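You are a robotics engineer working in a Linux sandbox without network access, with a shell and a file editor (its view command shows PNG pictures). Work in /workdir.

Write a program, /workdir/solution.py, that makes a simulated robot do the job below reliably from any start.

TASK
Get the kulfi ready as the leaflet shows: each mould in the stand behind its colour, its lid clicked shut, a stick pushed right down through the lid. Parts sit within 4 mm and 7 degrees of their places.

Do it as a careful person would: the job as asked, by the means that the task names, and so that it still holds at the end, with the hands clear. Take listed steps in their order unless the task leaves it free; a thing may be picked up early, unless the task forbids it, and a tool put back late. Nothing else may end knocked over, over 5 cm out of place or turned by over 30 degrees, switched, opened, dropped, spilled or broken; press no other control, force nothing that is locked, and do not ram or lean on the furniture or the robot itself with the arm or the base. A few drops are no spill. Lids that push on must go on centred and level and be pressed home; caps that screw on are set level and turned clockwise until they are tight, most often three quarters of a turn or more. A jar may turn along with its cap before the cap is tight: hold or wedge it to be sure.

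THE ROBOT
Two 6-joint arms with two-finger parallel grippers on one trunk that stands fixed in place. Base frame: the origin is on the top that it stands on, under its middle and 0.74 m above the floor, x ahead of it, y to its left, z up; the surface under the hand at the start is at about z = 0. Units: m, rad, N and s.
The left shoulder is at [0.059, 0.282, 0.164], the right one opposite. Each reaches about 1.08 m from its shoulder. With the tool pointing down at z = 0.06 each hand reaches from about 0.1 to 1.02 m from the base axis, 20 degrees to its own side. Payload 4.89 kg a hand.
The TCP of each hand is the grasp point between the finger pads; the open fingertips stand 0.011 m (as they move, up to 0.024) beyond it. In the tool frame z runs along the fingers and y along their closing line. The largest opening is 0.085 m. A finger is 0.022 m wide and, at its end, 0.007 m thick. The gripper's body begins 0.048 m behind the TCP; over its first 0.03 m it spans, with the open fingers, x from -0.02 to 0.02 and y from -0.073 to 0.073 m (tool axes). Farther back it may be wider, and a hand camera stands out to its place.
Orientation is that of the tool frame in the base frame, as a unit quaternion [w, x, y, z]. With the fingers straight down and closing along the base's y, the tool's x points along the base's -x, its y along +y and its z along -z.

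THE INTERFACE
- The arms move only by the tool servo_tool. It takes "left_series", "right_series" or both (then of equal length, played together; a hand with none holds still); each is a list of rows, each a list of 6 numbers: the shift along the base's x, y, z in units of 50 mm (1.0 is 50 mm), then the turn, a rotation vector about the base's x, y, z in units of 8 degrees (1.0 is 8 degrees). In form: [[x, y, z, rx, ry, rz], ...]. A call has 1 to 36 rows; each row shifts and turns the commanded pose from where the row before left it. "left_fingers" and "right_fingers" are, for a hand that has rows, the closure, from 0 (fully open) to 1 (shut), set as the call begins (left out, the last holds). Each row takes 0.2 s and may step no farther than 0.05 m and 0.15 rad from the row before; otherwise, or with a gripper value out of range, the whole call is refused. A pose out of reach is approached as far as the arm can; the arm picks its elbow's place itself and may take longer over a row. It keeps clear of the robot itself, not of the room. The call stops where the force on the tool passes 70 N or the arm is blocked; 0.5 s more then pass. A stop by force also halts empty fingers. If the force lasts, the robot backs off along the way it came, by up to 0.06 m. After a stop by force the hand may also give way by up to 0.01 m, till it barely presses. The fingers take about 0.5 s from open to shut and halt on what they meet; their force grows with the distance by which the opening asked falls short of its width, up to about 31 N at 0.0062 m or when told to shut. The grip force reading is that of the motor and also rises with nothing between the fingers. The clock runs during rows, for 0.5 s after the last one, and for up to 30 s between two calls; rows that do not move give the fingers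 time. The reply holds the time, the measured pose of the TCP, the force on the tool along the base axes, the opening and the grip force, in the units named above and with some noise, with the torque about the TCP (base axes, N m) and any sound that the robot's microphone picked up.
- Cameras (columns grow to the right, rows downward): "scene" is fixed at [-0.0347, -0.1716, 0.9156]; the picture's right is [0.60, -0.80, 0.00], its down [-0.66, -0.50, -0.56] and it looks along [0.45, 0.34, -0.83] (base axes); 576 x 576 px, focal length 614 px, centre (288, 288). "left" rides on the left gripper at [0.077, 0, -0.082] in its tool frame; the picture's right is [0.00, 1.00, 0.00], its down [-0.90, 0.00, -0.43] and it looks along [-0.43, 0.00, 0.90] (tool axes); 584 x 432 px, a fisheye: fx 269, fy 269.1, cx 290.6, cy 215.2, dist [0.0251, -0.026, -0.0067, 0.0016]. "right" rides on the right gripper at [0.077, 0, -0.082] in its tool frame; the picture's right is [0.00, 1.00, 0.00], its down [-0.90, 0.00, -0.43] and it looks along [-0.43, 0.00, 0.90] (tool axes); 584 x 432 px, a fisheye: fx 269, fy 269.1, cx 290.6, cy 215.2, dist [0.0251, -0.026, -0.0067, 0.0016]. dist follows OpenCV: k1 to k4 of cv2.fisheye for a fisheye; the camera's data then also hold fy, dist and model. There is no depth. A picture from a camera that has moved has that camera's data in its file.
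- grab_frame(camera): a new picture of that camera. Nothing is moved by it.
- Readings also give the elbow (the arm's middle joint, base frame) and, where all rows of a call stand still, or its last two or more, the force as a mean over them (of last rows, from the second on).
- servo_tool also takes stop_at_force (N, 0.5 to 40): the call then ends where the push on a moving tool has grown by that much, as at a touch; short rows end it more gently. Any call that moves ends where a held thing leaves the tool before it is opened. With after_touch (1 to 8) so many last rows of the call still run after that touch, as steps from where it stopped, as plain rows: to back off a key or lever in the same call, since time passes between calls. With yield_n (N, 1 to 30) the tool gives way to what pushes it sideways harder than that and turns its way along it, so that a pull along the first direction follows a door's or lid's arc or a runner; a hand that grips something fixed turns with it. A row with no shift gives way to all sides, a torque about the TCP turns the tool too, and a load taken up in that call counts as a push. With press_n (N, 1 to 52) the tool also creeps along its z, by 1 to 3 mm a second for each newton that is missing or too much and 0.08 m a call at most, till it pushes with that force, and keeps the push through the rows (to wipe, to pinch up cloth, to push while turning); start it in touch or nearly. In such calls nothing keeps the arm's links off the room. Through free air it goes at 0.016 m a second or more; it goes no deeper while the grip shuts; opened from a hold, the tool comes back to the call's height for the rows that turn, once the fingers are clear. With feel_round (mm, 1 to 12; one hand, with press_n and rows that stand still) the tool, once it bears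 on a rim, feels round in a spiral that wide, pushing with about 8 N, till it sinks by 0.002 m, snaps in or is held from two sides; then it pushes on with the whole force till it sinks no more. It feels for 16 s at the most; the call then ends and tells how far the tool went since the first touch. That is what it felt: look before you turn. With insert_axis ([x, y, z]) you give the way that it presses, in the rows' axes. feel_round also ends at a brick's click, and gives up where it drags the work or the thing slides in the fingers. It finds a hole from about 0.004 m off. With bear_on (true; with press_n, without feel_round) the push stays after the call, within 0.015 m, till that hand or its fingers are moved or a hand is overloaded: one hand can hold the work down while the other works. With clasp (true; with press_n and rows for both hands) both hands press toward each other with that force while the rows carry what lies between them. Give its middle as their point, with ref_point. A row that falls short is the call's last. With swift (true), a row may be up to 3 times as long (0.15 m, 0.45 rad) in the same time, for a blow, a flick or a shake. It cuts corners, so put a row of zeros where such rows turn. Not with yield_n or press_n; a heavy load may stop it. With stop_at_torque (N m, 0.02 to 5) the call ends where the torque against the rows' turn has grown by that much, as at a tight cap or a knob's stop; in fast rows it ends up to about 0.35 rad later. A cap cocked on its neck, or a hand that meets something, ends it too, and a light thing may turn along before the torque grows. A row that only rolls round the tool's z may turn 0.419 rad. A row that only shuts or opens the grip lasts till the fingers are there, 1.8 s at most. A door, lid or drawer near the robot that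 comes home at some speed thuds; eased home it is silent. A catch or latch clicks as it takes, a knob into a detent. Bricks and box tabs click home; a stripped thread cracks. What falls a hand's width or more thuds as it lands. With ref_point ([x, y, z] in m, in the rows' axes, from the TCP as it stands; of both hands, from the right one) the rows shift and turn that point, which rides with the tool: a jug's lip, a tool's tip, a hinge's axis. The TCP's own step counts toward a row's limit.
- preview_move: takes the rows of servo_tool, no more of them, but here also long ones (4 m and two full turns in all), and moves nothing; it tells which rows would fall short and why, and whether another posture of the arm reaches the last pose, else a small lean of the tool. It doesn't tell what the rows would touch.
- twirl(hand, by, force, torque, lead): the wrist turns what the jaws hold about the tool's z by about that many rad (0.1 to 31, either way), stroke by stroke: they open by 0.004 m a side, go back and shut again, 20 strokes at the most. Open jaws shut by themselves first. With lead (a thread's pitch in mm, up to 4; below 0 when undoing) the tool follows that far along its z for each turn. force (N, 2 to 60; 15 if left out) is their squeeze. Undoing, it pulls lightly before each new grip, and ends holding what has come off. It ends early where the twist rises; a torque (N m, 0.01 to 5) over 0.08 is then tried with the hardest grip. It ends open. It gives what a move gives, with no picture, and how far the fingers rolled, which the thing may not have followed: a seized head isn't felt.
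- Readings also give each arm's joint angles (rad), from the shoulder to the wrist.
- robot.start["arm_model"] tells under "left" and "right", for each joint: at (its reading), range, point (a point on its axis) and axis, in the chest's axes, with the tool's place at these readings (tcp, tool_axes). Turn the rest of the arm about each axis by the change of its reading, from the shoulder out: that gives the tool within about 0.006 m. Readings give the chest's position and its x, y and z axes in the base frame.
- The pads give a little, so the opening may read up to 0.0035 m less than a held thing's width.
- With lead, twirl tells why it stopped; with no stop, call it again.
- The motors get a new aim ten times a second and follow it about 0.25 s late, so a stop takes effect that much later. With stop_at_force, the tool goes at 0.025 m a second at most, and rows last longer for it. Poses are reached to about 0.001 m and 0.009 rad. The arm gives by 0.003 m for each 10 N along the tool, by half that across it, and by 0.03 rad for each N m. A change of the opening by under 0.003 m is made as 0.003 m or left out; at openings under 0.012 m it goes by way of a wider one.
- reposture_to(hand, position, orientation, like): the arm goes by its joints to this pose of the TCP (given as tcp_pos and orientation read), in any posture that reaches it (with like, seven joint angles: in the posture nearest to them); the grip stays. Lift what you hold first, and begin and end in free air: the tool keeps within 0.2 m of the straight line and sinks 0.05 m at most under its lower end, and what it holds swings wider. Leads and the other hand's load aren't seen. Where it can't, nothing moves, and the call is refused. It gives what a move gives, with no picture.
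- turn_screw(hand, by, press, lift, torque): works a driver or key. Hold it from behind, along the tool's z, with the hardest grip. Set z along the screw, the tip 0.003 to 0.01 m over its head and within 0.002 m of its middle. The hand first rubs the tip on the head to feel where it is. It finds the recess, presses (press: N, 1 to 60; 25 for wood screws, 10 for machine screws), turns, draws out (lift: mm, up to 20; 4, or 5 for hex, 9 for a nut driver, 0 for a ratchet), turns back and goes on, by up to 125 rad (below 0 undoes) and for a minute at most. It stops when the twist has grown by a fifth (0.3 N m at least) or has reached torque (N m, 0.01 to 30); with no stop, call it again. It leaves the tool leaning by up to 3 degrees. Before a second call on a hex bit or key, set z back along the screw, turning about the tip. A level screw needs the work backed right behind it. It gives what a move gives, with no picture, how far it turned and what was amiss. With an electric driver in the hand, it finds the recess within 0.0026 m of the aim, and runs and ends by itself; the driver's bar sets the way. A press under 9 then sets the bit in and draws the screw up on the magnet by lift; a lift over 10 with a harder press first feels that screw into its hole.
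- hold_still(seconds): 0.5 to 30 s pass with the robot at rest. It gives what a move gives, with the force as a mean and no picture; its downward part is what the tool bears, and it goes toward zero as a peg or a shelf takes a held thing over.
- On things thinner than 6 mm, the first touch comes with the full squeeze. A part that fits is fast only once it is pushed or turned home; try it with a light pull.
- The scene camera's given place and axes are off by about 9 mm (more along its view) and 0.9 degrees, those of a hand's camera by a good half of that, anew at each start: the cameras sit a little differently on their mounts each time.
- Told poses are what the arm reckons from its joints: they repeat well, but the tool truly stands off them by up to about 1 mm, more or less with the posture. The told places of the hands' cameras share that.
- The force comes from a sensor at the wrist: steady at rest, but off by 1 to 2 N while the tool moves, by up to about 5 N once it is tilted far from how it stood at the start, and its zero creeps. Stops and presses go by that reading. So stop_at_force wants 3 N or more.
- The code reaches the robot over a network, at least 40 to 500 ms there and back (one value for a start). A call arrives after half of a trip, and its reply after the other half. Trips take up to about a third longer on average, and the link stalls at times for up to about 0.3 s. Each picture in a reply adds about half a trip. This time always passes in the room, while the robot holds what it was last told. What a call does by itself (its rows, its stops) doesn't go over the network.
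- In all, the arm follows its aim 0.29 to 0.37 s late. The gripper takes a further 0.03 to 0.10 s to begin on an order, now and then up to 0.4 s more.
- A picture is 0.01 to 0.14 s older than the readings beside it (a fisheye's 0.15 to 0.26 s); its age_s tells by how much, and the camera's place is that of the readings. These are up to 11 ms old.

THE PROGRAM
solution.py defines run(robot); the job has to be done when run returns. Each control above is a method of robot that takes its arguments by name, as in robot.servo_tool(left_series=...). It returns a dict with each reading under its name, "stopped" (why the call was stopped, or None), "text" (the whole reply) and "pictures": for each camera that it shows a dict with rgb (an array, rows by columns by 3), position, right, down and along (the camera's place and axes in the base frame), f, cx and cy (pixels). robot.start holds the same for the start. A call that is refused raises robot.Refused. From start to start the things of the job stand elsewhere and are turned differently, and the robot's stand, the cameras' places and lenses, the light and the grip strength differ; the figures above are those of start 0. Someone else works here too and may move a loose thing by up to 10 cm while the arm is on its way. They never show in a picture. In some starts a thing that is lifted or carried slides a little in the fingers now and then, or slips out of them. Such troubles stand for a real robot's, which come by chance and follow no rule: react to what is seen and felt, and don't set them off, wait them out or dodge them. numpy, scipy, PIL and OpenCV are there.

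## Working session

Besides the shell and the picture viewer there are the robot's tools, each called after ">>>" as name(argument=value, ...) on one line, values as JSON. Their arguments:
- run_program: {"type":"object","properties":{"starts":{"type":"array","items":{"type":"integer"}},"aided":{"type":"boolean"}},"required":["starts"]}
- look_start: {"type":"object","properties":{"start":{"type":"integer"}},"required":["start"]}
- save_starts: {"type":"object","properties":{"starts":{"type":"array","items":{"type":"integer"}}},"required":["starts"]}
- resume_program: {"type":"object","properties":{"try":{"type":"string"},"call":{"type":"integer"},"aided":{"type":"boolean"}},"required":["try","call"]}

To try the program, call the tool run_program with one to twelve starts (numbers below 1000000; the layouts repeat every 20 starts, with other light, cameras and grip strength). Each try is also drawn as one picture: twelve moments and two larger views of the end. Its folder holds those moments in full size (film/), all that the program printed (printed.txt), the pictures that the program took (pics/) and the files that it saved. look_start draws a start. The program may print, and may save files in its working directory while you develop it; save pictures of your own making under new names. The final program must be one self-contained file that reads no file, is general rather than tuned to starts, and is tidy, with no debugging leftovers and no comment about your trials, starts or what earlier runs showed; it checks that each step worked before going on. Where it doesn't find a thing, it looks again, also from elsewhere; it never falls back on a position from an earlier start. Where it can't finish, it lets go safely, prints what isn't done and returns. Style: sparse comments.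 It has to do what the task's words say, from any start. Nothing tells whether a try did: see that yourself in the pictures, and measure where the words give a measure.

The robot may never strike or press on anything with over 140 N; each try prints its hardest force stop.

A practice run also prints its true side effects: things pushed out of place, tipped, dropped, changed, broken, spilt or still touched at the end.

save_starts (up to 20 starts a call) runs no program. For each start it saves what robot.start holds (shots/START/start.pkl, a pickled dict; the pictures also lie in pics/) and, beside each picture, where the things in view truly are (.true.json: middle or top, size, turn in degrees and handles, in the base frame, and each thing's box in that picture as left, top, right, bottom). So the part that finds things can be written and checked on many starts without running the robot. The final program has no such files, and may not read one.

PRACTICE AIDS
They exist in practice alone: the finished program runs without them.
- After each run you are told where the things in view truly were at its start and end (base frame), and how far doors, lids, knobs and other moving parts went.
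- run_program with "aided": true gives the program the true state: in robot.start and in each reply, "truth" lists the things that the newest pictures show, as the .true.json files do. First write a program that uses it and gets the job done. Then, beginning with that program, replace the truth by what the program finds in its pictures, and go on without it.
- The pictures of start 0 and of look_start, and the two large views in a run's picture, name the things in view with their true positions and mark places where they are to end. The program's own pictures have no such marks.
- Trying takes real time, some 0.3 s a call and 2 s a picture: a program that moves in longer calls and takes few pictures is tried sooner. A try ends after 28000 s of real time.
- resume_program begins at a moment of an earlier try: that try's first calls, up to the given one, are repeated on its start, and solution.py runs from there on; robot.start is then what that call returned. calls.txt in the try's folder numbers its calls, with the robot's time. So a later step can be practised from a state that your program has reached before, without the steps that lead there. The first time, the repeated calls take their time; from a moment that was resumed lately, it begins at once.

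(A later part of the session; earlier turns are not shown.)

```bash
cd /workdir && wc -l src/*.py && cat src/10_model.py && cat src/30_arm.py
```

```text
  247 src/10_model.py
  565 src/20_vision.py
  104 src/30_arm.py
  233 src/40_room.py
  613 src/50_job.py
  112 src/90_dev.py
 1874 total
"""Kulfi job: moulds into the stand, lids clicked shut, sticks pushed down. The left arm works by its hand camera."""
import re
from collections import Counter, namedtuple
from itertools import combinations, pairwise, permutations, product

import cv2
import numpy as np
from scipy import ndimage
from scipy.optimize import least_squares
from scipy.spatial.transform import Rotation

Shape = namedtuple("Shape", "top_radius foot_radius length lip")
MOULD = Shape(0.021, 0.015, 0.074, 0.0015)
ABOVE_PLATE = Shape(0.021, 0.018, 0.038, 0.0015)
LID = Shape(0.0238, 0.0238, 0.0126, 0.0003)
STICK = Shape(0.0025, 0.0025, 0.110, 0.0)
COLOURS = ("green", "orange", "pink")
SHAPES = {"green": MOULD, "orange": MOULD, "pink": MOULD, "lid": LID, "stick": STICK}

# how far from its top a part is gripped, how far from the fingertips, and how high they stay over the floor
Grip = namedtuple("Grip", "depth from_tip margin")
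GRIPS = {**dict.fromkeys(COLOURS, Grip(0.004, 0.022, 0.002)), "lid": Grip(0.0063, 0.009, 0.0012),
         "stick": Grip(0.012, 0.024, 0.0005)}

BOARD_Z, PLATE_Z, HOLDER_Z = 0.009, 0.044, 0.034
SEATED_RIM_Z, SHUT_LID_Z, SUNK_STICK_Z = 0.082, 0.085, 0.138
LID_Z, LID_HOLE_DEPTH = 0.022, 0.0015
PLATE_HALF = np.array([0.118, 0.080])
COLUMNS, ROWS, HOLE_RADIUS = (-0.075, 0.0, 0.075), (0.045, -0.027), 0.019
LABEL_ROW, LABEL_HALF = -0.065, np.array([0.034, 0.009])

SLOTS = list(product(COLOURS, range(len(ROWS))))
EMPTY, MOULD_IN, LID_ON, LID_SHUT, STICK_IN, DONE = range(6)
LEAFLET_SLOPE, LEAFLET_TOP, LEAFLET_HALF, LEAFLET_DOUBT = 0.56, 0.29, 0.25, 0.06
WALL_X, WALL_Y = 0.68, -0.45

SURE = {**dict.fromkeys(COLOURS, 0.45), "lid": 0.55, "stick": 0.33}
LID_TIPS_UPRIGHT = 60
REST_TILTS = {**dict.fromkeys(COLOURS, (0, 85.4, 180)), "lid": (0, LID_TIPS_UPRIGHT, 90, 180), "stick": (90, 55)}

AHEAD, UP = np.array([1.0, 0.0, 0.0]), np.array([0.0, 0.0, 1.0])
DOWN = np.diag([-1.0, 1.0, -1.0])
OPEN, STIFFNESS, MOST_SLANT = 0.085, 2900, 62
ARM_BASE, WRIST_OFFSET, WRIST_LENGTH = np.array([0.06, 0.42, 0.0]), 0.137, 0.242
SHOULDER_Z, HOUSING = 0.164, Shape(0.06, 0.06, 0.215, 0.0)
SHOULDER = np.array([[radius * np.sin(angle), -out, SHOULDER_Z - radius * np.cos(angle)]
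                     for radius, end in ((0.088, 0.185), (0.06, 0.215))
                     for angle in np.linspace(-1.2, 1.2, 11) for out in np.linspace(0.085, end, 8)])
CAMERA = np.array([0.077, 0.0, -0.082])
WORK_AREA = np.array([[0.04, -0.42], [0.62, 0.72]])


def unit(v):
    return v / (np.linalg.norm(v, axis=-1, keepdims=True) + 1e-12)


def turn(rotvec):
    return Rotation.from_rotvec(rotvec).as_matrix()


def swing(a, b):
    """The rotation vector of the shortest turn from direction a to direction b."""
    normal = np.cross(a, b)
    return unit(normal) * np.arctan2(np.linalg.norm(normal), a @ b)


def heading(angle):
    return np.stack([np.cos(angle), np.sin(angle), np.zeros_like(angle)], -1)


def at_height(point, z):
    return np.array([point[0], point[1], z])


def apart(a, b):
    return float(np.hypot(a[0] - b[0], a[1] - b[1]))


def ramp(value, low, high):
    return np.clip((value - low) / (high - low), 0, 1)


def grid(low, high, step, z):
    x, y = np.meshgrid(np.arange(low[0], high[0], step), np.arange(low[1], high[1], step), indexing="ij")
    return np.stack([x, y, np.full_like(x, z)], -1)


class Setback(Exception):
    """A step didn't go as planned."""


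class Pose(namedtuple("Pose", "position rotation")):
    @property
    def radius(self):
        return apart(self.position, ARM_BASE)

    def moved(self, shift):
        return Pose(self.position + shift, self.rotation)

    def at_height(self, z):
        return Pose(at_height(self.position, z), self.rotation)

    def twisted(self, angle):
        return Pose(self.position, turn(UP * angle) @ self.rotation)

    def arm_plane(self):
        """The angle of the arm's first joint."""
        x, y, _ = self.position - WRIST_LENGTH * self.rotation[:, 2] - ARM_BASE
        return np.arctan2(y, x) + np.arcsin(min(WRIST_OFFSET / np.hypot(x, y), 1))

    def coordinates(self):
        """Position, lean and twist; the twist is counted so that the wrist's last joint never wraps round."""
        lean, plane = swing(-UP, self.rotation[:, 2]), self.arm_plane()
        upright = turn(-lean) @ self.rotation @ DOWN
        twist = (np.arctan2(upright[1, 0], upright[0, 0]) - plane + np.pi) % (2 * np.pi) - np.pi + plane
        return np.r_[self.position, lean, twist]

    @staticmethod
    def of(coordinates):
        return Pose(coordinates[:3], turn(coordinates[3:6]) @ turn(UP * coordinates[6]) @ DOWN)


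def pointing_down(position, yaw=0.0):
    return Pose(np.array(position, float), turn(UP * np.radians(yaw)) @ DOWN)


class Part:
    """A mould, lid or stick: the middle of its top and its axis from foot to top."""

    def __init__(self, kind, top, axis=UP, score=0.0, shape=None):
        self.kind, self.shape, self.score = kind, shape or SHAPES[kind], score
        self.top, self.axis = np.array(top, float), unit(np.array(axis, float))

    @property
    def foot(self):
        return self.top - self.axis * self.shape.length

    @property
    def middle(self):
        return self.top - self.axis * self.shape.length / 2

    @property
    def tilt(self):
        return float(np.degrees(np.arccos(np.clip(self.axis[2], -1, 1))))

    @property
    def is_level(self):
        return abs(self.axis[2]) > 1 - 1e-8

    @property
    def sure(self):
        """The score from which it counts as seen; only an upright lid shows a really dark hole."""
        return SURE[self.kind] - 0.1 * (self.kind == "lid" and self.axis[2] < 0.5)

    @property
    def floor(self):
        return float(self.surface(24)[:, 2].min())

    def moved(self, shift):
        return Part(self.kind, self.top + shift, self.axis, self.score, self.shape)

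    def flipped(self):
        return Part(self.kind, self.foot, -self.axis, self.score)

    def carried(self, pose):
        return Part(self.kind, pose.position + pose.rotation @ self.top, pose.rotation @ self.axis, self.score)

    def relative(self, pose):
        return Part(self.kind, (self.top - pose.position) @ pose.rotation, self.axis @ pose.rotation, self.score)

    def distance(self, points):
        offset = points - self.foot
        along = offset @ self.axis
        across = np.sqrt(np.maximum((offset ** 2).sum(-1) - along ** 2, 0))
        top, foot, length, _ = self.shape
        side = across - np.interp(along, [0, length], [foot, top])
        end = np.abs(along - length / 2) - length / 2
        return np.hypot(np.maximum(side, 0), np.maximum(end, 0)) + np.minimum(np.maximum(side, end), 0)

    def surface(self, count=12):
        side = unit(np.cross(self.axis, [0.6, 0.7, 0.39]))
        angle = np.linspace(0, 2 * np.pi, count, endpoint=False)[:, None]
        ring = np.cos(angle) * side + np.sin(angle) * np.cross(self.axis, side)
        top, foot, length, _ = self.shape
        levels = np.linspace(0, 1, int(length / 0.02) + 2)
        return np.concatenate([self.foot + self.axis * length * s + ring * (foot + (top - foot) * s) for s in levels])


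def resting(kind, spot, axis):
    """A part with that axis that rests on the floor with its middle over the spot."""
    part = Part(kind, spot, axis)
    return part.moved(spot - at_height(part.middle, part.floor))


def tipped(tilt, bearing):
    return heading(bearing) * np.sin(np.radians(tilt)) + UP * np.cos(np.radians(tilt))


class Box:
    def __init__(self, x, y, yaw, half, height):
        self.pose, self.half, self.height = np.array([x, y, yaw]), np.array(half), height

    @property
    def middle(self):
        return at_height(self.pose, self.height)

    def distance(self, points):
        local = (points - at_height(self.pose, 0.0)) @ turn(UP * self.pose[2])
        excess = np.abs(local) - [*self.half, self.height]
        return np.linalg.norm(np.maximum(excess, 0), axis=-1) + np.minimum(excess.max(-1), 0)


class Stand(Box):
    """The stand, with the colours of its labels along its own x."""

    def __init__(self, pose, colours, score=0.0):
        super().__init__(*pose, PLATE_HALF, PLATE_Z)
        self.colours, self.score = tuple(colours), score

    def place(self, slot, z):
        colour, row = slot
        local = np.array([[COLUMNS[self.colours.index(colour)], ROWS[row]]])
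        return at_height(on_plate(self.pose[None], local)[0, 0], z)


def on_plate(poses, local):
    c, s = np.cos(poses[:, 2:]), np.sin(poses[:, 2:])
    x = poses[:, :1] + c * local[:, 0] - s * local[:, 1]
    y = poses[:, 1:2] + s * local[:, 0] + c * local[:, 1]
    return np.stack([x, y, np.full_like(x, PLATE_Z)], -1)


def fingertip(gap):
    """How far the fingertips stand beyond the TCP; the fingers swing on 57 mm links."""
    return np.sqrt(0.0572 ** 2 - (gap / 2 - 0.0055) ** 2) - 0.0329


def finger_blocks(gap):
    """Corner pairs of blocks in the tool frame that cover one finger and half of the palm."""
    inner, tip = gap / 2, fingertip(gap)
    return np.array([
        [[-0.011, inner, tip - 0.038], [0.011, inner + 0.0075, tip]],
        [[-0.009, inner, tip - 0.040], [0.009, inner + 0.014, tip - 0.012]],
        [[-0.018, inner - 0.002, tip - 0.056], [0.018, inner + 0.028, tip - 0.036]],
        [[-0.020, inner / 2, -0.060], [0.020, max(inner + 0.031, 0.048), tip - 0.054]],
        [[-0.020, 0.0, -0.095], [0.020, max(inner + 0.031, 0.066), -0.050]],
    ])


# ---------------------------------------------------------------- the arm

def between(start, goals, step, angle):
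    """Poses from the start through the goals, no farther apart than the step and the angle."""
    poses, last = [], start.coordinates()
    for goal in goals:
        change = goal.coordinates() - last
        turning = np.linalg.norm(change[3:6]) + abs(change[6])
        count = int(np.ceil(max(np.linalg.norm(change[:3]) / step, turning / angle, 1)))
        poses += [Pose.of(last + change * (k + 1) / count) for k in range(count)]
        last = last + change
    return poses


class Arm:
    """One arm: pose is where it was last told to be, measured is where it says that it is."""

    def __init__(self, robot, side):
        self.robot, self.side = robot, side
        self.read(robot.start)
        self.pose, self.gap = self.measured, OPEN
        self.snapped = False

    def read(self, reply):
        w, x, y, z = reply[f"{self.side}_orientation"]
        self.measured = Pose(np.array(reply[f"{self.side}_tcp_pos"], float), Rotation.from_quat([x, y, z, w]).as_matrix())
        self.width = reply[f"{self.side}_grip_width"]
        self.force = np.array(reply[f"{self.side}_contact_force"], float)

    def rows(self, poses):
        rows = []
        for a, b in zip([self.pose, *poses], poses):
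            turned = Rotation.from_matrix(b.rotation @ a.rotation.T).as_rotvec(degrees=True)
            rows.append(np.r_[(b.position - a.position) / 0.05, turned / 8].tolist())
        return rows

    def can_follow(self, goals, lead=()):
        """Whether the arm can run through the goals; it may fall short on the way that leads there."""
        skipped = len(between(self.pose, lead, 0.09, 0.4))
        rows = self.rows(between(self.pose, [*lead, *goals], 0.09, 0.4))
        try:
            reply = self.robot.preview_move(**{f"{self.side}_series": rows})
        except self.robot.Refused:
            return False
        short = reply.get(f"{self.side} hand would fall short")
        return short is None or max(map(int, re.findall(r"\d+", str(short).split("(")[0])), default=len(rows)) < skipped

    def play(self, poses, **options):
        """Runs through the poses; returns why the arm stopped early, or None."""
        for first in range(0, len(poses), 36):
            batch = poses[first:first + 36]
            reply = self.robot.servo_tool(**{f"{self.side}_series": self.rows(batch),
                                             f"{self.side}_fingers": 1 - self.gap / OPEN}, **options)
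            self.read(reply)
            self.snapped |= "snap" in str(reply.get("heard"))
            self.pose = self.measured if reply["stopped"] else batch[-1]
            if reply["stopped"]:
                return reply["stopped"]
        return None

    def move(self, goals, step=0.04):
        """Moves through free air, with a short rest at each goal."""
        poses, start = [], self.pose
        for goal in goals:
            poses += between(start, [goal], step, 0.13) + [goal]
            start = goal
        stopped = self.play(poses + [start])
        if stopped:
            raise Setback(stopped)
        miss = self.measured.position - self.pose.position
        slant = Rotation.from_matrix(self.measured.rotation @ self.pose.rotation.T).magnitude()
        self.pose = self.pose.moved(miss / 3) if np.linalg.norm(miss) < 0.0015 and slant < 0.012 else self.measured
        if np.linalg.norm(miss) > 0.008:
            raise Setback("the arm fell short")

    def feel(self, goal, force, step=0.005):
        """Moves slowly to the goal; returns whether it met that force on the way."""
        start = self.pose
        stopped = self.play(between(start, [goal], step, 0.03) + [goal], stop_at_force=force)
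        if stopped and "as much as was asked" not in stopped:
            raise Setback(stopped)
        if stopped:
            line = unit(goal.position - start.position)
            self.pose = goal.moved(line * (line @ (self.measured.position - goal.position)))
        return bool(stopped)

    def push(self, force):
        """Leans on what the tool touches with about that force, by the arm's own give; returns how low it got."""
        goal = self.pose.at_height(self.measured.position[2] - force / STIFFNESS)
        self.play(between(self.pose, [goal], 0.003, 0.1) + [goal])
        lowest = self.measured.position[2]
        self.play([goal.at_height(lowest)])
        return lowest

    def feel_round(self, radius, force):
        """Presses down and searches sideways until the held thing sinks in."""
        self.play([self.pose] * 3, press_n=force, feel_round=radius * 1000, insert_axis=[0, 0, -1])
        self.pose = self.measured

    def fingers(self, gap):
        self.gap = gap
        self.play([self.pose] * 2)
```

```bash
cd /workdir && cat src/40_room.py
```

```text
# ---------------------------------------------------------------- what stands where, and ways past it

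Grasp = namedtuple("Grasp", "part rotation depth width gap shift", defaults=[np.zeros(3)])
SHIFTS = np.array(list(product(0.003 * np.arange(-3, 4), (0, 0.0035, -0.0035), (0, -0.005))))
PALM = np.array([[-0.02, 0, -0.05], [0, 0, -0.05], [0.02, 0, -0.05], [0.03, 0, -0.07], [0.06, 0, -0.06]])


def hand_balls(gap):
    """Middles, in the tool frame, and radii of balls that cover the hand, its camera and the wrist."""
    points = np.array([p for low, high in finger_blocks(gap) for p in
                       product(*(np.linspace(a, b, int((b - a) / 0.014) + 2) for a, b in zip(low, high)))])
    balls = np.array([[*CAMERA, 0.024], [0.045, 0, -0.1, 0.025], [0, 0, -0.11, 0.044], [0, 0, -0.155, 0.046],
                      [0, 0, -0.2, 0.055], [0, 0, -WRIST_LENGTH, 0.075]])
    return np.r_[points, points * [1, -1, 1], balls[:, :3]], np.r_[np.zeros(2 * len(points)), balls[:, 3]]


def off_the_floor(pose, part, width, gap):
    """The pose, raised so far that the fingertips stay off the floor on which the part rests."""
    across, closing, along = pose.rotation[2]
    lowest = pose.position[2] + along * fingertip(width) - 0.011 * abs(across) - gap / 2 * abs(closing)
    return pose.moved(UP * max(part.floor + GRIPS[part.kind].margin - lowest, 0))


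def grasp_pose(grasp, part):
    """The hand's pose for a grasp, on the part as it was last seen."""
    rotation = turn(swing(grasp.part.axis, part.axis)) @ grasp.rotation
    position = part.top - part.axis * grasp.depth - rotation[:, 2] * (fingertip(grasp.width) - GRIPS[part.kind].from_tip)
    pose = off_the_floor(Pose(position, rotation), part, grasp.width, grasp.gap)
    return off_the_floor(pose.moved(rotation @ grasp.shift), part, grasp.width, grasp.gap) if grasp.shift.any() else pose


def hand_axes(closing, along, lean):
    along = turn(closing * np.radians(lean)) @ along
    return np.array([np.cross(closing, along), closing, along]).T


def hover_over(pose, height, share):
    """A pose above the given one, set off so that the camera comes nearer to looking straight down on it."""
    return pose.moved(UP * height - share * at_height(pose.rotation @ CAMERA, 0.0))


def slant(rotation):
    return float(np.degrees(np.arccos(np.clip(-rotation[2, 2], -1, 1))))


def slant_cost(degrees):
    return 0.02 * degrees + 0.08 * max(degrees - 50, 0)


def awkwardness(pose):
    return slant_cost(slant(pose.rotation)) + 0.3 * abs(pose.coordinates()[6])


def onward_cost(kind, lean):
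    """The cost of turning a part to rest; near the floor the hand can't lean far to its camera's side."""
    rests = [(0, 0, 35), (LID_TIPS_UPRIGHT, 0.9, MOST_SLANT), (90, 5, 45)] if kind == "lid" else [(0, 0, MOST_SLANT), (90, 3, 35)]
    return min((cost + slant_cost(abs(left)) for tilt, cost, most in rests for left in (lean - tilt, lean + tilt)
                if -most <= left <= MOST_SLANT), default=7)


def grasps_across(part, relay, bearing):
    """Grasps with the cost of what follows: a part that can't be set upright is put down on the way (relay)."""
    kind, length = part.kind, SHAPES[part.kind].length
    level_line = unit(np.cross(UP if abs(part.axis[2]) < 0.95 else heading(bearing), part.axis))
    depths = [GRIPS[kind].depth] + [0.3 * length, 0.5 * length] * (relay and kind != "lid" and part.tilt > 45)
    for spin, lean in product(range(0, 360, 15), range(-180, 1 if kind == "stick" else 180, 15)):
        rotation = hand_axes(turn(part.axis * np.radians(spin)) @ level_line, -part.axis, lean)
        onward = onward_cost(kind, lean)
        if slant(rotation) > MOST_SLANT or (onward >= 3 and not relay):
            continue
        for depth, play in product(depths, (0.02, 0.011)):
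            width = 2 * np.interp(depth, [0.01, length], SHAPES[kind][:2])
            if abs(rotation[2, 1]) * (width + play) < 0.45 * width + 0.001:
                cost = onward + 0.6 * (play < 0.02) + 2 * (kind == "lid" and lean != 0) + 3 * (depth != depths[0])
                yield cost, Grasp(part, rotation, depth, width, width + play)


def grasp_options(part, relay, bearing):
    """Grasps with their costs; on an upright part, some are in line with the bearing."""
    options = list(grasps_across(part, relay, bearing))
    if part.kind == "stick" and part.tilt > 45:
        options += grasps_across(part.flipped(), relay, bearing)
    if relay and part.kind in COLOURS and abs(part.axis[2]) < 0.4:
        down = unit(part.axis * part.axis[2] - UP)
        options += [(7, Grasp(part, hand_axes(sign * part.axis, down, lean), MOULD.length / 2, MOULD.length, OPEN))
                    for sign, lean in product((1, -1), range(-45, 46, 15))]
    for cost, grasp in options:
        pose = grasp_pose(grasp, grasp.part)
        if part.distance(pose.position + PALM @ pose.rotation.T).min() > 0.002:
            yield cost + awkwardness(pose), grasp


def cheapest(options, clearance, possible, most=300):
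    """Of (cost, option) pairs, the possible one with the least cost, counting a want of clearance as cost."""
    waiting = []
    for cost, option in [*sorted(options, key=lambda pair: pair[0]), (np.inf, None)]:
        waiting.sort(key=lambda pair: -pair[0])
        while waiting and waiting[-1][0] <= cost:
            best, most = waiting.pop()[1], most - 1
            if most < 0 or possible(best):
                return best if most >= 0 else None
        if option is not None and (room := clearance(option)) > 0.001:
            waiting.append((cost + 200 * max(0.008 - room, 0), option))
    return None


class Room:
    def __init__(self):
        self.stand = self.holder = self.board = self.leaflet = None
        self.loose, self.spots, self.misses, self.homes, self.leaflet_back = [], [], [], {}, 0.0
        self.stage = dict.fromkeys(SLOTS, EMPTY)

    def furnish(self, moulds, lids, sticks):
        """Places the lids' board, the sticks' holder and the leaflet by the parts, and notes free spots for later."""
        self.loose = moulds + lids + sticks
        self.homes = {part.kind: np.mean([other.top for other in self.of_kind(part.kind)], 0) for part in self.loose}
        middle = at_height(np.mean([lid.top for lid in lids], 0), 0.0)
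        self.leaflet = (middle[0] + 0.168, self.stand.pose[1])
        if len(sticks) > 3:
            a, b = max(combinations([stick.top for stick in sticks], 2), key=lambda pair: apart(*pair))
            yaw = np.arctan2(a[0] - b[0], b[1] - a[1])
            back = heading(yaw) * np.sign(heading(yaw) @ (a - middle))
            self.holder = Box(*((a + b) / 2 + 0.003 * back)[:2], yaw, (0.014, 0.108), HOLDER_Z)
            self.board = Box(*((a + b) / 2 - 0.086 * back)[:2], yaw, (0.12, 0.12), BOARD_Z)
        for group in (moulds, lids):
            spots = {tuple(np.round((a.top + b.top)[:2] / 2, 2)) for a, b in product(group, group)}
            self.spots += [at_height(spot, BOARD_Z) for spot in sorted(spots)]

    def finished(self, slot):
        """The parts of one place of the stand as they are to end, from below."""
        stick_z = SUNK_STICK_Z if self.stage[slot] != STICK_IN else SHUT_LID_Z + STICK.length
        return [Part(slot[0], self.stand.place(slot, SEATED_RIM_Z), shape=ABOVE_PLATE),
                Part("lid", self.stand.place(slot, SHUT_LID_Z)), Part("stick", self.stand.place(slot, stick_z))]

    def in_stand(self, besides=None):
        return [part for slot in SLOTS if slot != besides and self.stand
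                for part in self.finished(slot)[:(0, 1, 2, 2, 3, 3)[self.stage[slot]]]]

    def wanted(self, slot):
        return (slot[0], "lid", "lid", "stick", "stick", None)[self.stage[slot]]

    def of_kind(self, kind):
        return [part for part in self.loose if part.kind == kind]

    def is_covered(self, part):
        return any(other.distance(part.top) < 0 and other.middle[2] > part.middle[2] for other in self.loose)

    def missing(self, kind):
        return len(ROWS if kind in COLOURS else SLOTS) - sum(part.kind == kind for part in self.in_stand())

    def missed_near(self, position, rotation=None):
        """How many grasps have failed about there; with a rotation, only like ones count."""
        return sum(np.linalg.norm(miss.position - position) < 0.04 if rotation is None else
                   np.linalg.norm(miss.position - position) < 0.015 and abs(miss.rotation[:, 1] @ rotation[:, 1]) > 0.8
                   for miss in self.misses)

    def drop_surplus(self, held):
        """Forgets the least likely parts where more have been seen than there can be."""
        ranked = sorted(self.loose, key=lambda part: 0.08 * (self.missed_near(part.top) - part.is_level) - part.score)
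        self.loose = [part for kind in SHAPES for part in [part for part in ranked if part.kind == kind]
                      [:max(self.missing(kind) - (held is not None and held.kind == kind), 0)]]

    def adopt(self, part):
        """Whether a part is one that is in its place of the stand already; the place's stage then follows."""
        slot = min(SLOTS, key=lambda slot: part.distance(self.stand.place(slot, SEATED_RIM_Z)))
        if part.tilt > 10 or part.distance(self.stand.place(slot, SEATED_RIM_Z)) > 0.005:
            return False
        if part.kind == "stick" and self.stage[slot] >= LID_SHUT:
            self.stage[slot] = max(self.stage[slot], STICK_IN)
            return True
        if apart(part.top, self.stand.place(slot, 0)) > 0.004 or part.kind not in (slot[0], "lid"):
            return False
        self.stage[slot] = max(self.stage[slot], LID_ON if part.kind == "lid" else MOULD_IN)
        return True

    def can_rest(self, part):
        """Whether a part could be there, without floating and without being sunk into something."""
        if self.background_distance(part.middle[None], LEAFLET_DOUBT)[0] < 0:
            return False
        if part.is_level:
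            return part.kind != "stick" or self.holder is None or self.holder.distance(part.foot) < 0.005
        if self.holder and abs(part.axis @ heading(self.holder.pose[2] + np.pi / 2)) > 0.98 and part.kind == "stick":
            if self.holder.distance(part.middle) < 0.015 and part.floor > HOLDER_Z - 0.01:
                return False
        on_stand = self.stand.distance(at_height(part.middle, PLATE_Z)) < 0.025
        nested = part.kind in COLOURS and part.tilt < 20
        sunk = self.stand.distance(part.middle) < -0.006 and part.tilt > 45
        return -0.006 < part.floor < (0.1 if on_stand or nested else 0.04) and not sunk

    def make_way_for(self, part):
        """The leaflet is taken to stand as near as it might; a part that lies there shows it to be farther back."""
        x, _, z = part.surface().T
        near = self.background_distance(part.surface(), 0.0).min() < 0.01
        self.leaflet_back = np.clip((x - LEAFLET_SLOPE * z).max() + 0.012 - self.leaflet[0], 0, LEAFLET_DOUBT) * near

    def background_distance(self, points, back):
        """The distance from the wall and from the leaflet, which leans back from its foot."""
        x, y, z = points.T
        if self.leaflet is None:
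            return np.minimum(WALL_X - x, y - WALL_Y)
        foot, middle = self.leaflet[0] + back, self.leaflet[1]
        leaflet = np.max([0.87 * (foot + LEAFLET_SLOPE * z - x), z - LEAFLET_TOP, np.abs(y - middle) - LEAFLET_HALF], 0)
        return np.min([leaflet, WALL_X - x, y - WALL_Y], 0)

    def shoulder_room(self, poses):
        """The least distance of the parts from the housing at the foot of the upper arm, which swings low."""
        points = np.concatenate([ARM_BASE + SHOULDER @ turn(UP * pose.arm_plane()).T for pose in poses])
        return min([0.03] + [part.distance(points).min() for part in (*self.loose, *self.in_stand())])

    def clearance(self, poses, gap, held=None, ignore=None, slot=None):
        """The least distance of the hand, and of what it holds, from everything known."""
        points, radii = hand_balls(gap)
        if held:
            points = np.r_[points, held.surface()]
            radii = np.pad(radii, (0, len(points) - len(radii)))
        points = np.concatenate([pose.position + points @ pose.rotation.T for pose in poses])
        radii = np.tile(radii, len(poses))
        floor = points[:, 2] - radii + np.where(radii > 0, -BOARD_Z, 0.008)
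        least = min((self.background_distance(points, self.leaflet_back) - radii).min(), floor.min(), 0.03)
        low = points[:, 2] - radii < 0.2
        if low.any():
            points, radii = points[low], radii[low]
            for thing in (self.stand, self.holder, *self.in_stand(slot), *self.loose):
                if thing and thing is not ignore:
                    least = min(least, (thing.distance(points) - radii).min())
            if self.board and (depth := (self.board.distance(points) - radii).min()) < -0.002:
                least = min(least, depth)
        return least

    def room_at(self, pose, gap, **besides):
        return min(self.clearance([pose], gap, **besides), self.shoulder_room([pose]))
```

```bash
cd /workdir && sed -n 1,420p src/50_job.py
```

```text
# ---------------------------------------------------------------- moving and looking

OVERVIEWS = np.array([(0.29, 0.13, 0.36), (0.33, 0.33, 0.36), (0.33, -0.08, 0.36)])
CALIBRATION_TOUR = [(0.02, 0, 0.27, 0), (0, -0.02, 0.16, -90), (0, 0.02, 0.16, 80), (0, 0, 0.11, 0),
                    (0.1, 0.05, 0.2, 25), (0.1, -0.05, 0.2, -25)]
SEARCH_CENTRES = np.array([(0.32, y, 0) for y in (-0.28, -0.05, 0.2, 0.45, 0.7)]
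                          + [(0.14, 0.05, 0), (0.14, 0.72, 0), (0.52, 0.55, 0), (0.52, -0.22, 0)])
PARKED = (0.40, -0.27, 0.62)
WAY_OUT = 0.04 * AHEAD + 0.05 * UP
SAG = 0.015


def ways(start, goal):
    """Ways up, across and down, the plain and low ones first; the last kind slants away from the robot's body."""
    lifts = (0, 0.015, 0.03, 0.05, 0.075, 0.1, 0.14, 0.2, -0.04, -0.08, -0.12, -0.16, -0.2)
    for slanted, lift, bulge in product((False, True), lifts, (None, 0, 0.06)):
        height = max(start.position[2], goal.position[2]) + lift - slanted * WAY_OUT[2]
        ends = [pose.at_height(max(pose.position[2], height)) for pose in (start, goal)]
        inner = [end.moved(WAY_OUT) for end in ends] if slanted else ends
        middle = Pose.of((inner[0].coordinates() + inner[1].coordinates()) / 2)
        outward = (inner[0].radius + inner[1].radius) / 2 - middle.radius + (bulge or 0)
        middle = middle.moved(outward * unit(at_height(middle.position - ARM_BASE, 0.0)))
        yield [ends[0], inner[0], *[middle] * (bulge is not None), inner[1], ends[1]], slanted


class Scout:
    """Gets the hand about and keeps the picture of the room up to date."""

    def __init__(self, robot):
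        self.robot, self.arm, self.room = robot, Arm(robot, "left"), Room()
        self.mount, self.gain = np.zeros(6), np.ones(3)
        self.held = None

    def look(self):
        picture = self.robot.grab_frame(camera="left")["pictures"]["left"]
        return View(picture, self.mount, self.gain, self.arm.measured, self.arm.width)

    def reachable(self, *goals):
        high = goals[0].at_height(max(goals[0].position[2], 0.26))
        return self.arm.can_follow(goals[1:], [self.arm.pose.moved(WAY_OUT), high.moved(WAY_OUT), goals[0]])

    def plan_way(self, goal, margin=0.012):
        start, room, refusals = self.arm.pose, self.room, 0
        gap = max(self.arm.gap, self.arm.width)
        if room.clearance([goal], gap, self.held) < 0:
            return None
        tight = min(room.shoulder_room([start, goal]), 0.006) - 0.003
        for way, slanted in ways(start, goal):
            across = between(way[0], [way[0], *way], 0.015, 0.15)
            if min(pose.radius for pose in across) < min(start.radius, goal.radius, 0.28) - 0.01:
                continue
            sagged = [pose.moved(-UP * SAG) for pose in across] if self.held and margin > 0.01 else []
            clearance = room.clearance(across + sagged, gap, self.held)
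            if clearance > min(margin, 0.004 if slanted else 1) and room.shoulder_room(across) > tight:
                way = [pose for last, pose in pairwise([start, *way, goal])
                       if np.abs(pose.coordinates() - last.coordinates()).max() > 1e-4] or [goal]
                if self.arm.can_follow(way):
                    return way
                refusals += 1
                if refusals == 3 and not self.reachable(goal):
                    break
        return None

    def travel(self, goal, **options):
        way = self.plan_way(goal, **options)
        if way is None:
            raise Setback("no clear way")
        self.arm.move(way)

    def look_from(self, pose):
        self.travel(pose)
        return self.look()

    def look_down_at(self, pose, height, share=0.45):
        """A picture from over a pose, higher up and less set off where the hand needs the room."""
        hovers = [hover_over(pose, height + lift, part * share) for lift in (0, 0.025, 0.05, 0.1) for part in (1, 0.5)]
        clear = (hover for hover in hovers if self.room.room_at(hover, self.arm.gap) > 0.005)
        return self.look_from(next(clear, pose.moved(UP * height)))

    def views_round(self, centre, height):
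        """Three pictures of a place, from as near above it as the arm can get, with the held part left out."""
        views = []
        for yaw in sorted((-90, 0, 90), key=lambda yaw: -yaw * self.arm.pose.coordinates()[6]):
            for share, z in ((0, height), (0, height + 0.05), (0.2, height + 0.03), (0.35, 0.25), (0.6, 0.3), (1, 0.36)):
                pose = pointing_down(at_height(centre + share * (OVERVIEWS[0] - centre), z), yaw)
                if self.room.room_at(pose, self.arm.gap, held=self.held) > 0.013 and (way := self.plan_way(pose)):
                    self.arm.move(way)
                    views.append(self.look().without([self.held.carried(self.arm.measured)] if self.held else []))
                    break
        if len(views) < 2:
            raise Setback("no way to look round")
        return views

    def prepare(self):
        other = Arm(self.robot, "right")
        other.move([other.pose.at_height(0.42), pointing_down(PARKED)])
        self.arm.move([self.arm.pose.at_height(0.38), pointing_down(at_height(OVERVIEWS[0], 0.38))])
        for place in OVERVIEWS:
            overview = self.look_from(pointing_down(place))
            self.gain = white_balance(overview.picture["rgb"])
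            overview.develop(self.gain)
            if views := self.calibrate(find_level_lids(overview)):
                break
        else:
            raise Setback("the lids can't be seen")
        overview.aim(self.mount)
        for place in (*OVERVIEWS[::-1], None):
            stand, moulds = fit_stand(overview, find_stand(overview)), find_standing_moulds(overview)
            if stand.score > 0.45:
                break
            if place is None:
                raise Setback("the stand can't be seen")
            overview = self.look_from(pointing_down(place))
        lids = find_level_lids(views[0])
        sticks = find_standing_sticks([views[0], *views[-2:]], square(np.mean([lid.top for lid in lids], 0), 0.2))
        self.room.stand = stand
        self.room.furnish(moulds, lids, strongest(sticks, 0.02, len(SLOTS)))

    def calibrate(self, lids):
        """Looks at the lids from all round to learn how the camera sits; returns the views if they agree."""
        if len(lids) < 4:
            return None
        centre = at_height(np.median([lid.top for lid in lids], 0), 0.0)
        views = [self.look_from(pointing_down(centre + place[:3], place[3])) for place in CALIBRATION_TOUR]
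        lids = find_level_lids(views[0])
        if len(lids) < 3:
            return None
        self.mount, support = calibrate(views, lids)
        return views if min(support) >= 2 else None

    def survey(self, centre, radius=0.2, height=0.2, kinds=SHAPES):
        """Finds anew what stands and lies round a place."""
        room = self.room
        views = self.views_round(centre, height)
        over_stand = radius > 0.1 and apart(centre, room.stand.middle) < 0.14
        if over_stand:
            self.find_stand_again(views)
        for kind in kinds:
            count = room.missing(kind) - (self.held is not None and self.held.kind == kind)
            if count <= 0:
                continue
            old = [part for part in room.of_kind(kind) if np.abs(part.middle - centre)[:2].max() < radius]
            expected = old + [Part(kind, room.stand.place(slot, SEATED_RIM_Z), shape=ABOVE_PLATE)
                              for slot in SLOTS if kind in COLOURS and room.stage[slot] == EMPTY]
            masked = [view.without([part for part in room.in_stand() if part.kind in (kind, "lid")]) for view in views]
            if kind == "lid" and apart(centre, room.stand.middle) < radius:
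                expected += lids_on_edge(masked, room.stand)
            found = find_parts(masked, square(centre, radius), kind, expected, room.can_rest)
            kept = [part for part in room.loose if (part not in old or not in_sight(masked, part))
                    and all(new.distance(part.middle) > (0.015 if part.kind == kind else 0) for new in found)]
            room.loose = [part for part in found if not room.adopt(part)] + kept
        room.drop_surplus(self.held)
        if over_stand:
            self.check_slots(views)
        return views

    def find_stand_again(self, views):
        room = self.room
        filled = [slot for slot in SLOTS if room.stage[slot] > EMPTY]
        fits = [fit_stand(view.without(room.in_stand()), room.stand, filled) for view in views]
        if max(stand.score for stand in fits) < 0.45:
            fits += [fit_stand(view, find_stand(view, room.stand.colours), filled) for view in views]
        best = max(fits, key=lambda stand: stand.score)
        if best.score > 0.4:
            room.stand = best

    def check_slots(self, views):
        """Sets a place of the stand back where the part that went in last is plainly missing."""
        room = self.room
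        for slot in SLOTS:
            while room.stage[slot] in (MOULD_IN, LID_SHUT, DONE):
                index = (MOULD_IN, LID_SHUT, DONE).index(room.stage[slot])
                part = room.finished(slot)[index]
                hidden = not in_sight(views, part) or any(other.distance(part.top) < 0.03 for other in room.loose)
                if hidden or fit(views, part, level(0.001)).score > 0.5 * part.sure:
                    break
                room.stage[slot] = (EMPTY, MOULD_IN, LID_SHUT)[index]

    def search(self, kind):
        """Looks all over the table till a part of that kind turns up that hasn't been tried in vain."""
        room, missing = self.room, self.room.missing(kind)
        for centre in sorted(SEARCH_CENTRES, key=lambda centre: apart(centre, room.homes.get(kind, room.stand.middle))):
            self.survey(centre)
            if room.missing(kind) < missing or any(not room.missed_near(part.top) for part in room.of_kind(kind)):
                return


# ---------------------------------------------------------------- picking up and putting down

class Picker(Scout):
    def __init__(self, robot):
        super().__init__(robot)
        self.well_held = False

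    def plan_grasp(self, part, relay=True, most=300):
        def room_for(grasp):
            return self.room.room_at(grasp_pose(grasp, grasp.part), grasp.gap, ignore=part)

        def possible(grasp):
            pose = grasp_pose(grasp, grasp.part)
            way_down = [pose.moved(UP * z) for z in (0.01, 0.02, 0.03, 0.04)]
            return self.room.clearance(way_down, grasp.gap, ignore=part) > 0 and self.reachable(
                hover_over(pose, 0.05, 0.45), pose.moved(UP * 0.05), pose, pose.moved(UP * 0.06), pose.moved(UP * 0.06 + WAY_OUT))

        options = [(cost + 1.5 * self.room.missed_near(*grasp_pose(grasp, grasp.part)), grasp)
                   for cost, grasp in grasp_options(part, relay, self.room.stand.pose[2])]
        off_centre = ((cost + 150 * np.abs(shift).sum(), grasp._replace(shift=shift))
                      for cost, grasp in options if most > 10 and room_for(grasp) > -0.009 for shift in SHIFTS)
        return cheapest(options, room_for, possible, most) or cheapest(off_centre, room_for, possible, most)

    def fetch(self, kind):
        """Picks up the handiest part of that kind."""
        parts = sorted(self.room.of_kind(kind), key=lambda part: (
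            self.room.missed_near(part.top), part.tilt > 1, apart(part.top, self.room.stand.middle)))
        for part in parts:
            self.room.make_way_for(part)
            if not self.room.is_covered(part) and (grasp := self.plan_grasp(part)):
                break
        else:
            self.survey(parts[0].middle)
            raise Setback(f"no {kind} can be gripped")
        views = []
        if not part.is_level or part.tilt > 90:
            views, old = self.survey(part.middle, 0.09, part.floor + 0.11, [kind]), part
            near = [part for part in self.room.of_kind(kind) if apart(part.middle, old.middle) < 0.03]
            part = min(near, key=lambda part: apart(part.middle, old.middle), default=None)
            grasp = part and self.plan_grasp(part)
            if not grasp:
                self.room.misses.append(Pose(old.top, DOWN))
                raise Setback(f"the {kind} doesn't lie as it seemed to")
        self.room.loose[self.room.loose.index(part)] = grasp.part
        self.pick(grasp, views)

    def refit(self, views, part, spread, fresh):
        """The part as the pictures show it; one of the last so many has to show it clearly."""
        seen = fit(views, part, level(spread)) if part.is_level else fit_freely(views, part, 0.001)
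        self.room.loose.remove(part)
        if max(seen_in([view], seen) for view in views[-fresh:]) < 0.8 * part.sure:
            raise Setback(f"the {part.kind} isn't where it was")
        self.room.loose.append(seen)
        return seen

    def pick(self, grasp, views):
        arm, part, kind = self.arm, grasp.part, grasp.part.kind
        pose = grasp_pose(grasp, part)
        clear = max(part.surface()[:, 2].max() + 0.04 - pose.position[2], 0.03)
        hovers = [(pose, clear)]
        if kind == "stick" and part.is_level:
            hovers = [(pose.twisted(angle), clear - 0.008, 0.0) for angle in (np.copysign(1.0, -pose.coordinates()[6]), 0)]
        arm.gap = grasp.gap
        self.room.misses.append(pose)
        views = views + [self.look_down_at(*hover) for hover in hovers]
        part = self.refit(views, part, 0.003, len(hovers))
        pose = grasp_pose(grasp, part)
        self.travel(pose.moved(UP * (clear - 0.008)), margin=0.003)
        touched = self.lower_fingers(pose, part)
        part = self.refit([*views, self.look()], part, 0.001, 2 * len(hovers) - (part.tilt < 1))
        pose = grasp_pose(grasp, part)
        if not touched and np.linalg.norm(pose.position - arm.measured.position) > 0.0012:
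            self.lower_fingers(pose, part)
        arm.fingers(0.0)
        if abs(arm.width - grasp.width) > 0.002 + 0.08 * grasp.width:
            raise Setback(f"the fingers didn't shut on the {kind}")
        self.room.loose.remove(part)
        self.room.misses.pop()
        held = part.relative(arm.measured)
        axis = held.axis if abs(held.axis[1]) > 0.7 else unit(held.axis * [1, 0, 1])
        self.held = Part(kind, (held.top - held.axis * grasp.depth) * [1, 0, 1] + axis * grasp.depth, axis)
        self.well_held = grasp.depth == GRIPS[kind].depth and (kind != "lid" or part.tilt < 0.1)
        self.lift_off()

    def lift_off(self):
        """Lifts the held part; a lid goes a little aside first where it would catch under a rim."""
        arm, kind = self.arm, self.held.kind
        steps = [np.zeros(3), *0.005 * heading(np.arange(8 * (kind == "lid")) * np.pi / 4)]
        step = max(steps, key=lambda step: min(0.002, self.room.clearance(
            [arm.pose.moved(step + UP * z) for z in (0.01, 0.025, 0.04)], arm.width, self.held)))
        heights = (0.002,) * bool(step.any()) + (0.04 if kind == "stick" else 0.02,)
        arm.move([arm.pose.moved(step + UP * z) for z in heights], 0.012)

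    def lower_fingers(self, pose, part):
        """Brings the open fingers round a part; returns whether they came down on what it lies on."""
        thin = part.kind == "stick" and abs(part.axis[2]) < 0.3
        if not self.arm.feel(pose.moved(-UP * 0.005 * thin), 5):
            return False
        if self.arm.measured.position[2] - pose.position[2] > 0.003 + 0.3 * part.shape.top_radius:
            raise Setback("something is in the fingers' way")
        self.arm.move([self.arm.pose.at_height(self.arm.measured.position[2] + 0.0007)])
        return True

    def check_grip(self):
        if self.arm.width < min(self.held.shape.foot_radius, 0.01) - 0.0005:
            raise Setback(f"the {self.held.kind} has slipped out")

    def release(self, height):
        self.arm.fingers(min(self.arm.width + 0.014, OPEN))
        self.held = None
        self.arm.move([self.arm.pose.moved(UP * height)], 0.02)

    def rests(self):
        """The held part at rest on a board, as upright as can be, each with a cost and the hand's pose."""
        held, axis = self.held, DOWN @ self.held.axis
        for tilt, side in product(REST_TILTS[held.kind], (0, np.pi)):
            rotation = turn(swing(axis, tipped(tilt, np.arctan2(axis[1], axis[0]) + side))) @ DOWN
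            if slant(rotation) > MOST_SLANT + 5 or (side and tilt % 180 == 0):
                continue
            for spot, yaw in product(self.room.spots, np.radians(range(0, 360, 30))):
                turned = turn(UP * yaw) @ rotation
                part = resting(held.kind, spot, turned @ held.axis)
                pose = off_the_floor(Pose(part.top - turned @ held.top, turned), part, self.arm.width, OPEN)
                if tilt == LID_TIPS_UPRIGHT:
                    pose = pose.moved(UP * max(BOARD_Z + 0.032 - (pose.position + turned @ CAMERA)[2], 0))
                crowd = min([0.08] + [thing.distance(part.middle) for thing in (self.room.holder, *self.room.loose) if thing])
                rank = REST_TILTS[held.kind].index(tilt)
                yield 10 * rank + awkwardness(pose) + 3 * apart(spot, self.arm.pose.position) - 30 * crowd, (part, pose)

    def put_down(self):
        """Sets the held part down where it can be gripped better."""
        def possible(rest):
            part, pose = rest
            return (self.reachable(pose.moved(UP * 0.06 + WAY_OUT), pose.moved(UP * 0.06), pose)
                    and self.plan_grasp(part, part.tilt > 100, 8))

        gap = min(self.arm.width + 0.014, OPEN)
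        rest = cheapest(self.rests(), lambda r: self.room.room_at(r[1], gap, held=self.held), possible, 80)
        if rest is None:
            raise Setback(f"there's nowhere to put the {self.held.kind} down")
        part, pose = rest
        self.travel(pose.moved(UP * 0.035), margin=0.005)
        self.check_grip()
        self.arm.feel(pose.moved(-UP * 0.006), 4, 0.002)
        self.room.loose.append(part)
        self.release(0.06)


# ---------------------------------------------------------------- the job

STICK_RISE = 0.02
GOALS = {**dict.fromkeys(COLOURS, (SEATED_RIM_Z, 0.06, 0.0)), "lid": (SHUT_LID_Z, 0.035, 0.7),
         "stick": (SUNK_STICK_Z + STICK_RISE, SHUT_LID_Z + STICK.length + 0.035 - SUNK_STICK_Z - STICK_RISE, 0.0)}
PATIENCE = 12
LEFT_UNDONE = ("no mould", "no lid", "its lid isn't shut", "no stick", "its stick isn't right down")


class Job(Picker):
    def __init__(self, robot):
        super().__init__(robot)
        self.slot, self.failures, self.patience = None, Counter(), dict.fromkeys(SHAPES, PATIENCE)

    def holding(self, top, rotation):
        """The hand's pose that puts the top of the held part there, upright, with the least turn from that rotation."""
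        rotation = turn(swing(rotation @ self.held.axis, UP)) @ rotation
        return Pose(top - rotation @ self.held.top, rotation)

    def plan_placing(self, slot):
        """The poses for a look at the place and for letting the held part go there; None if there are none."""
        z, height, share = GOALS[self.held.kind]
        top, gap = self.room.stand.place(slot, z), self.arm.width + 0.014
        upright = self.holding(top, DOWN).rotation
        if slant(upright) > MOST_SLANT + 8:
            return None
        poses = [self.holding(top, turn(UP * np.radians(yaw)) @ upright) for yaw in range(0, 360, 15)]
        pose = cheapest([(awkwardness(p), p) for p in poses],
                        lambda p: min(self.room.room_at(p, gap, slot=slot),
                                      self.room.clearance([hover_over(p, height, share)], gap, self.held) - 0.008),
                        lambda p: self.reachable(hover_over(p, height, share), p.moved(UP * height), p))
        return pose and (hover_over(pose, height, share), pose)

    def lid_has_slid(self, view):
        """Whether the held lid's outline shows plainly elsewhere than where it was gripped."""
        x, y, z = view.pose.rotation.T
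        lid = self.held.carried(view.pose)
        lid.kind = "outline"
        seen = fit([view], lid, [x * 0.002, z * 0.002], [y * 0.07, x * 0.04], 0.006)
        shift = np.abs(view.project(seen.surface()) - view.project(lid.surface())).mean()
        return shift > 1.8 and seen.score > 1.25 * seen_in([view], lid)

    def seat_mould(self, slot, view, pose):
        room = self.room
        filled = [s for s in SLOTS if room.stage[s] > EMPTY]
        stand = fit_stand(view.without([self.held.carried(view.pose), *room.in_stand()]), room.stand, filled)
        if stand.score > 0.35:
            room.stand = stand
        elif not self.failures[slot]:
            raise Setback("the stand isn't where it was")
        pose = self.holding(room.stand.place(slot, SEATED_RIM_Z), pose.rotation)
        self.travel(pose.at_height(view.pose.position[2]), margin=0.003)
        self.arm.feel(pose.moved(-UP * 0.008), 5)
        self.check_grip()
        if self.held.carried(self.arm.measured).top[2] > SEATED_RIM_Z + 0.028:
            self.well_held = False
            raise Setback("the mould doesn't go into the stand")
        room.stage[slot] = MOULD_IN
        self.release(0.045)
        view = self.look_down_at(pose, 0.055 if slant(pose.rotation) < 35 else 0.1)
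        seen = fit([view], room.finished(slot)[0], level(0.002))
        if seen.score < 0.35 or apart(seen.top, room.stand.place(slot, 0)) > 0.004:
            room.stage[slot] = EMPTY
            raise Setback("the mould doesn't stand in its place")

    def set_lid(self, slot, view, pose):
        room, arm = self.room, self.arm
        if self.lid_has_slid(view):
            self.well_held = False
            return
        view = view.without([self.held.carried(view.pose)])
        mould = fit([view], room.finished(slot)[0], level(0.002))
        if mould.score < 0.35:
            raise Setback("the mould isn't where it was")
        pose = self.holding(at_height(rim_middle(view, mould.top), SHUT_LID_Z), pose.rotation)
        self.travel(pose.moved(UP * 0.015), margin=0.001)
        arm.snapped = False
        if touched := arm.feel(pose.moved(UP * 0.005), 3, 0.0012):
            arm.feel_round(0.004, 12)
        else:
            touched = arm.feel(pose.moved(-UP * 0.006), 6)
        self.check_grip()
        if not arm.snapped and (not touched or self.held.carried(arm.measured).top[2] > SHUT_LID_Z + 0.005):
```

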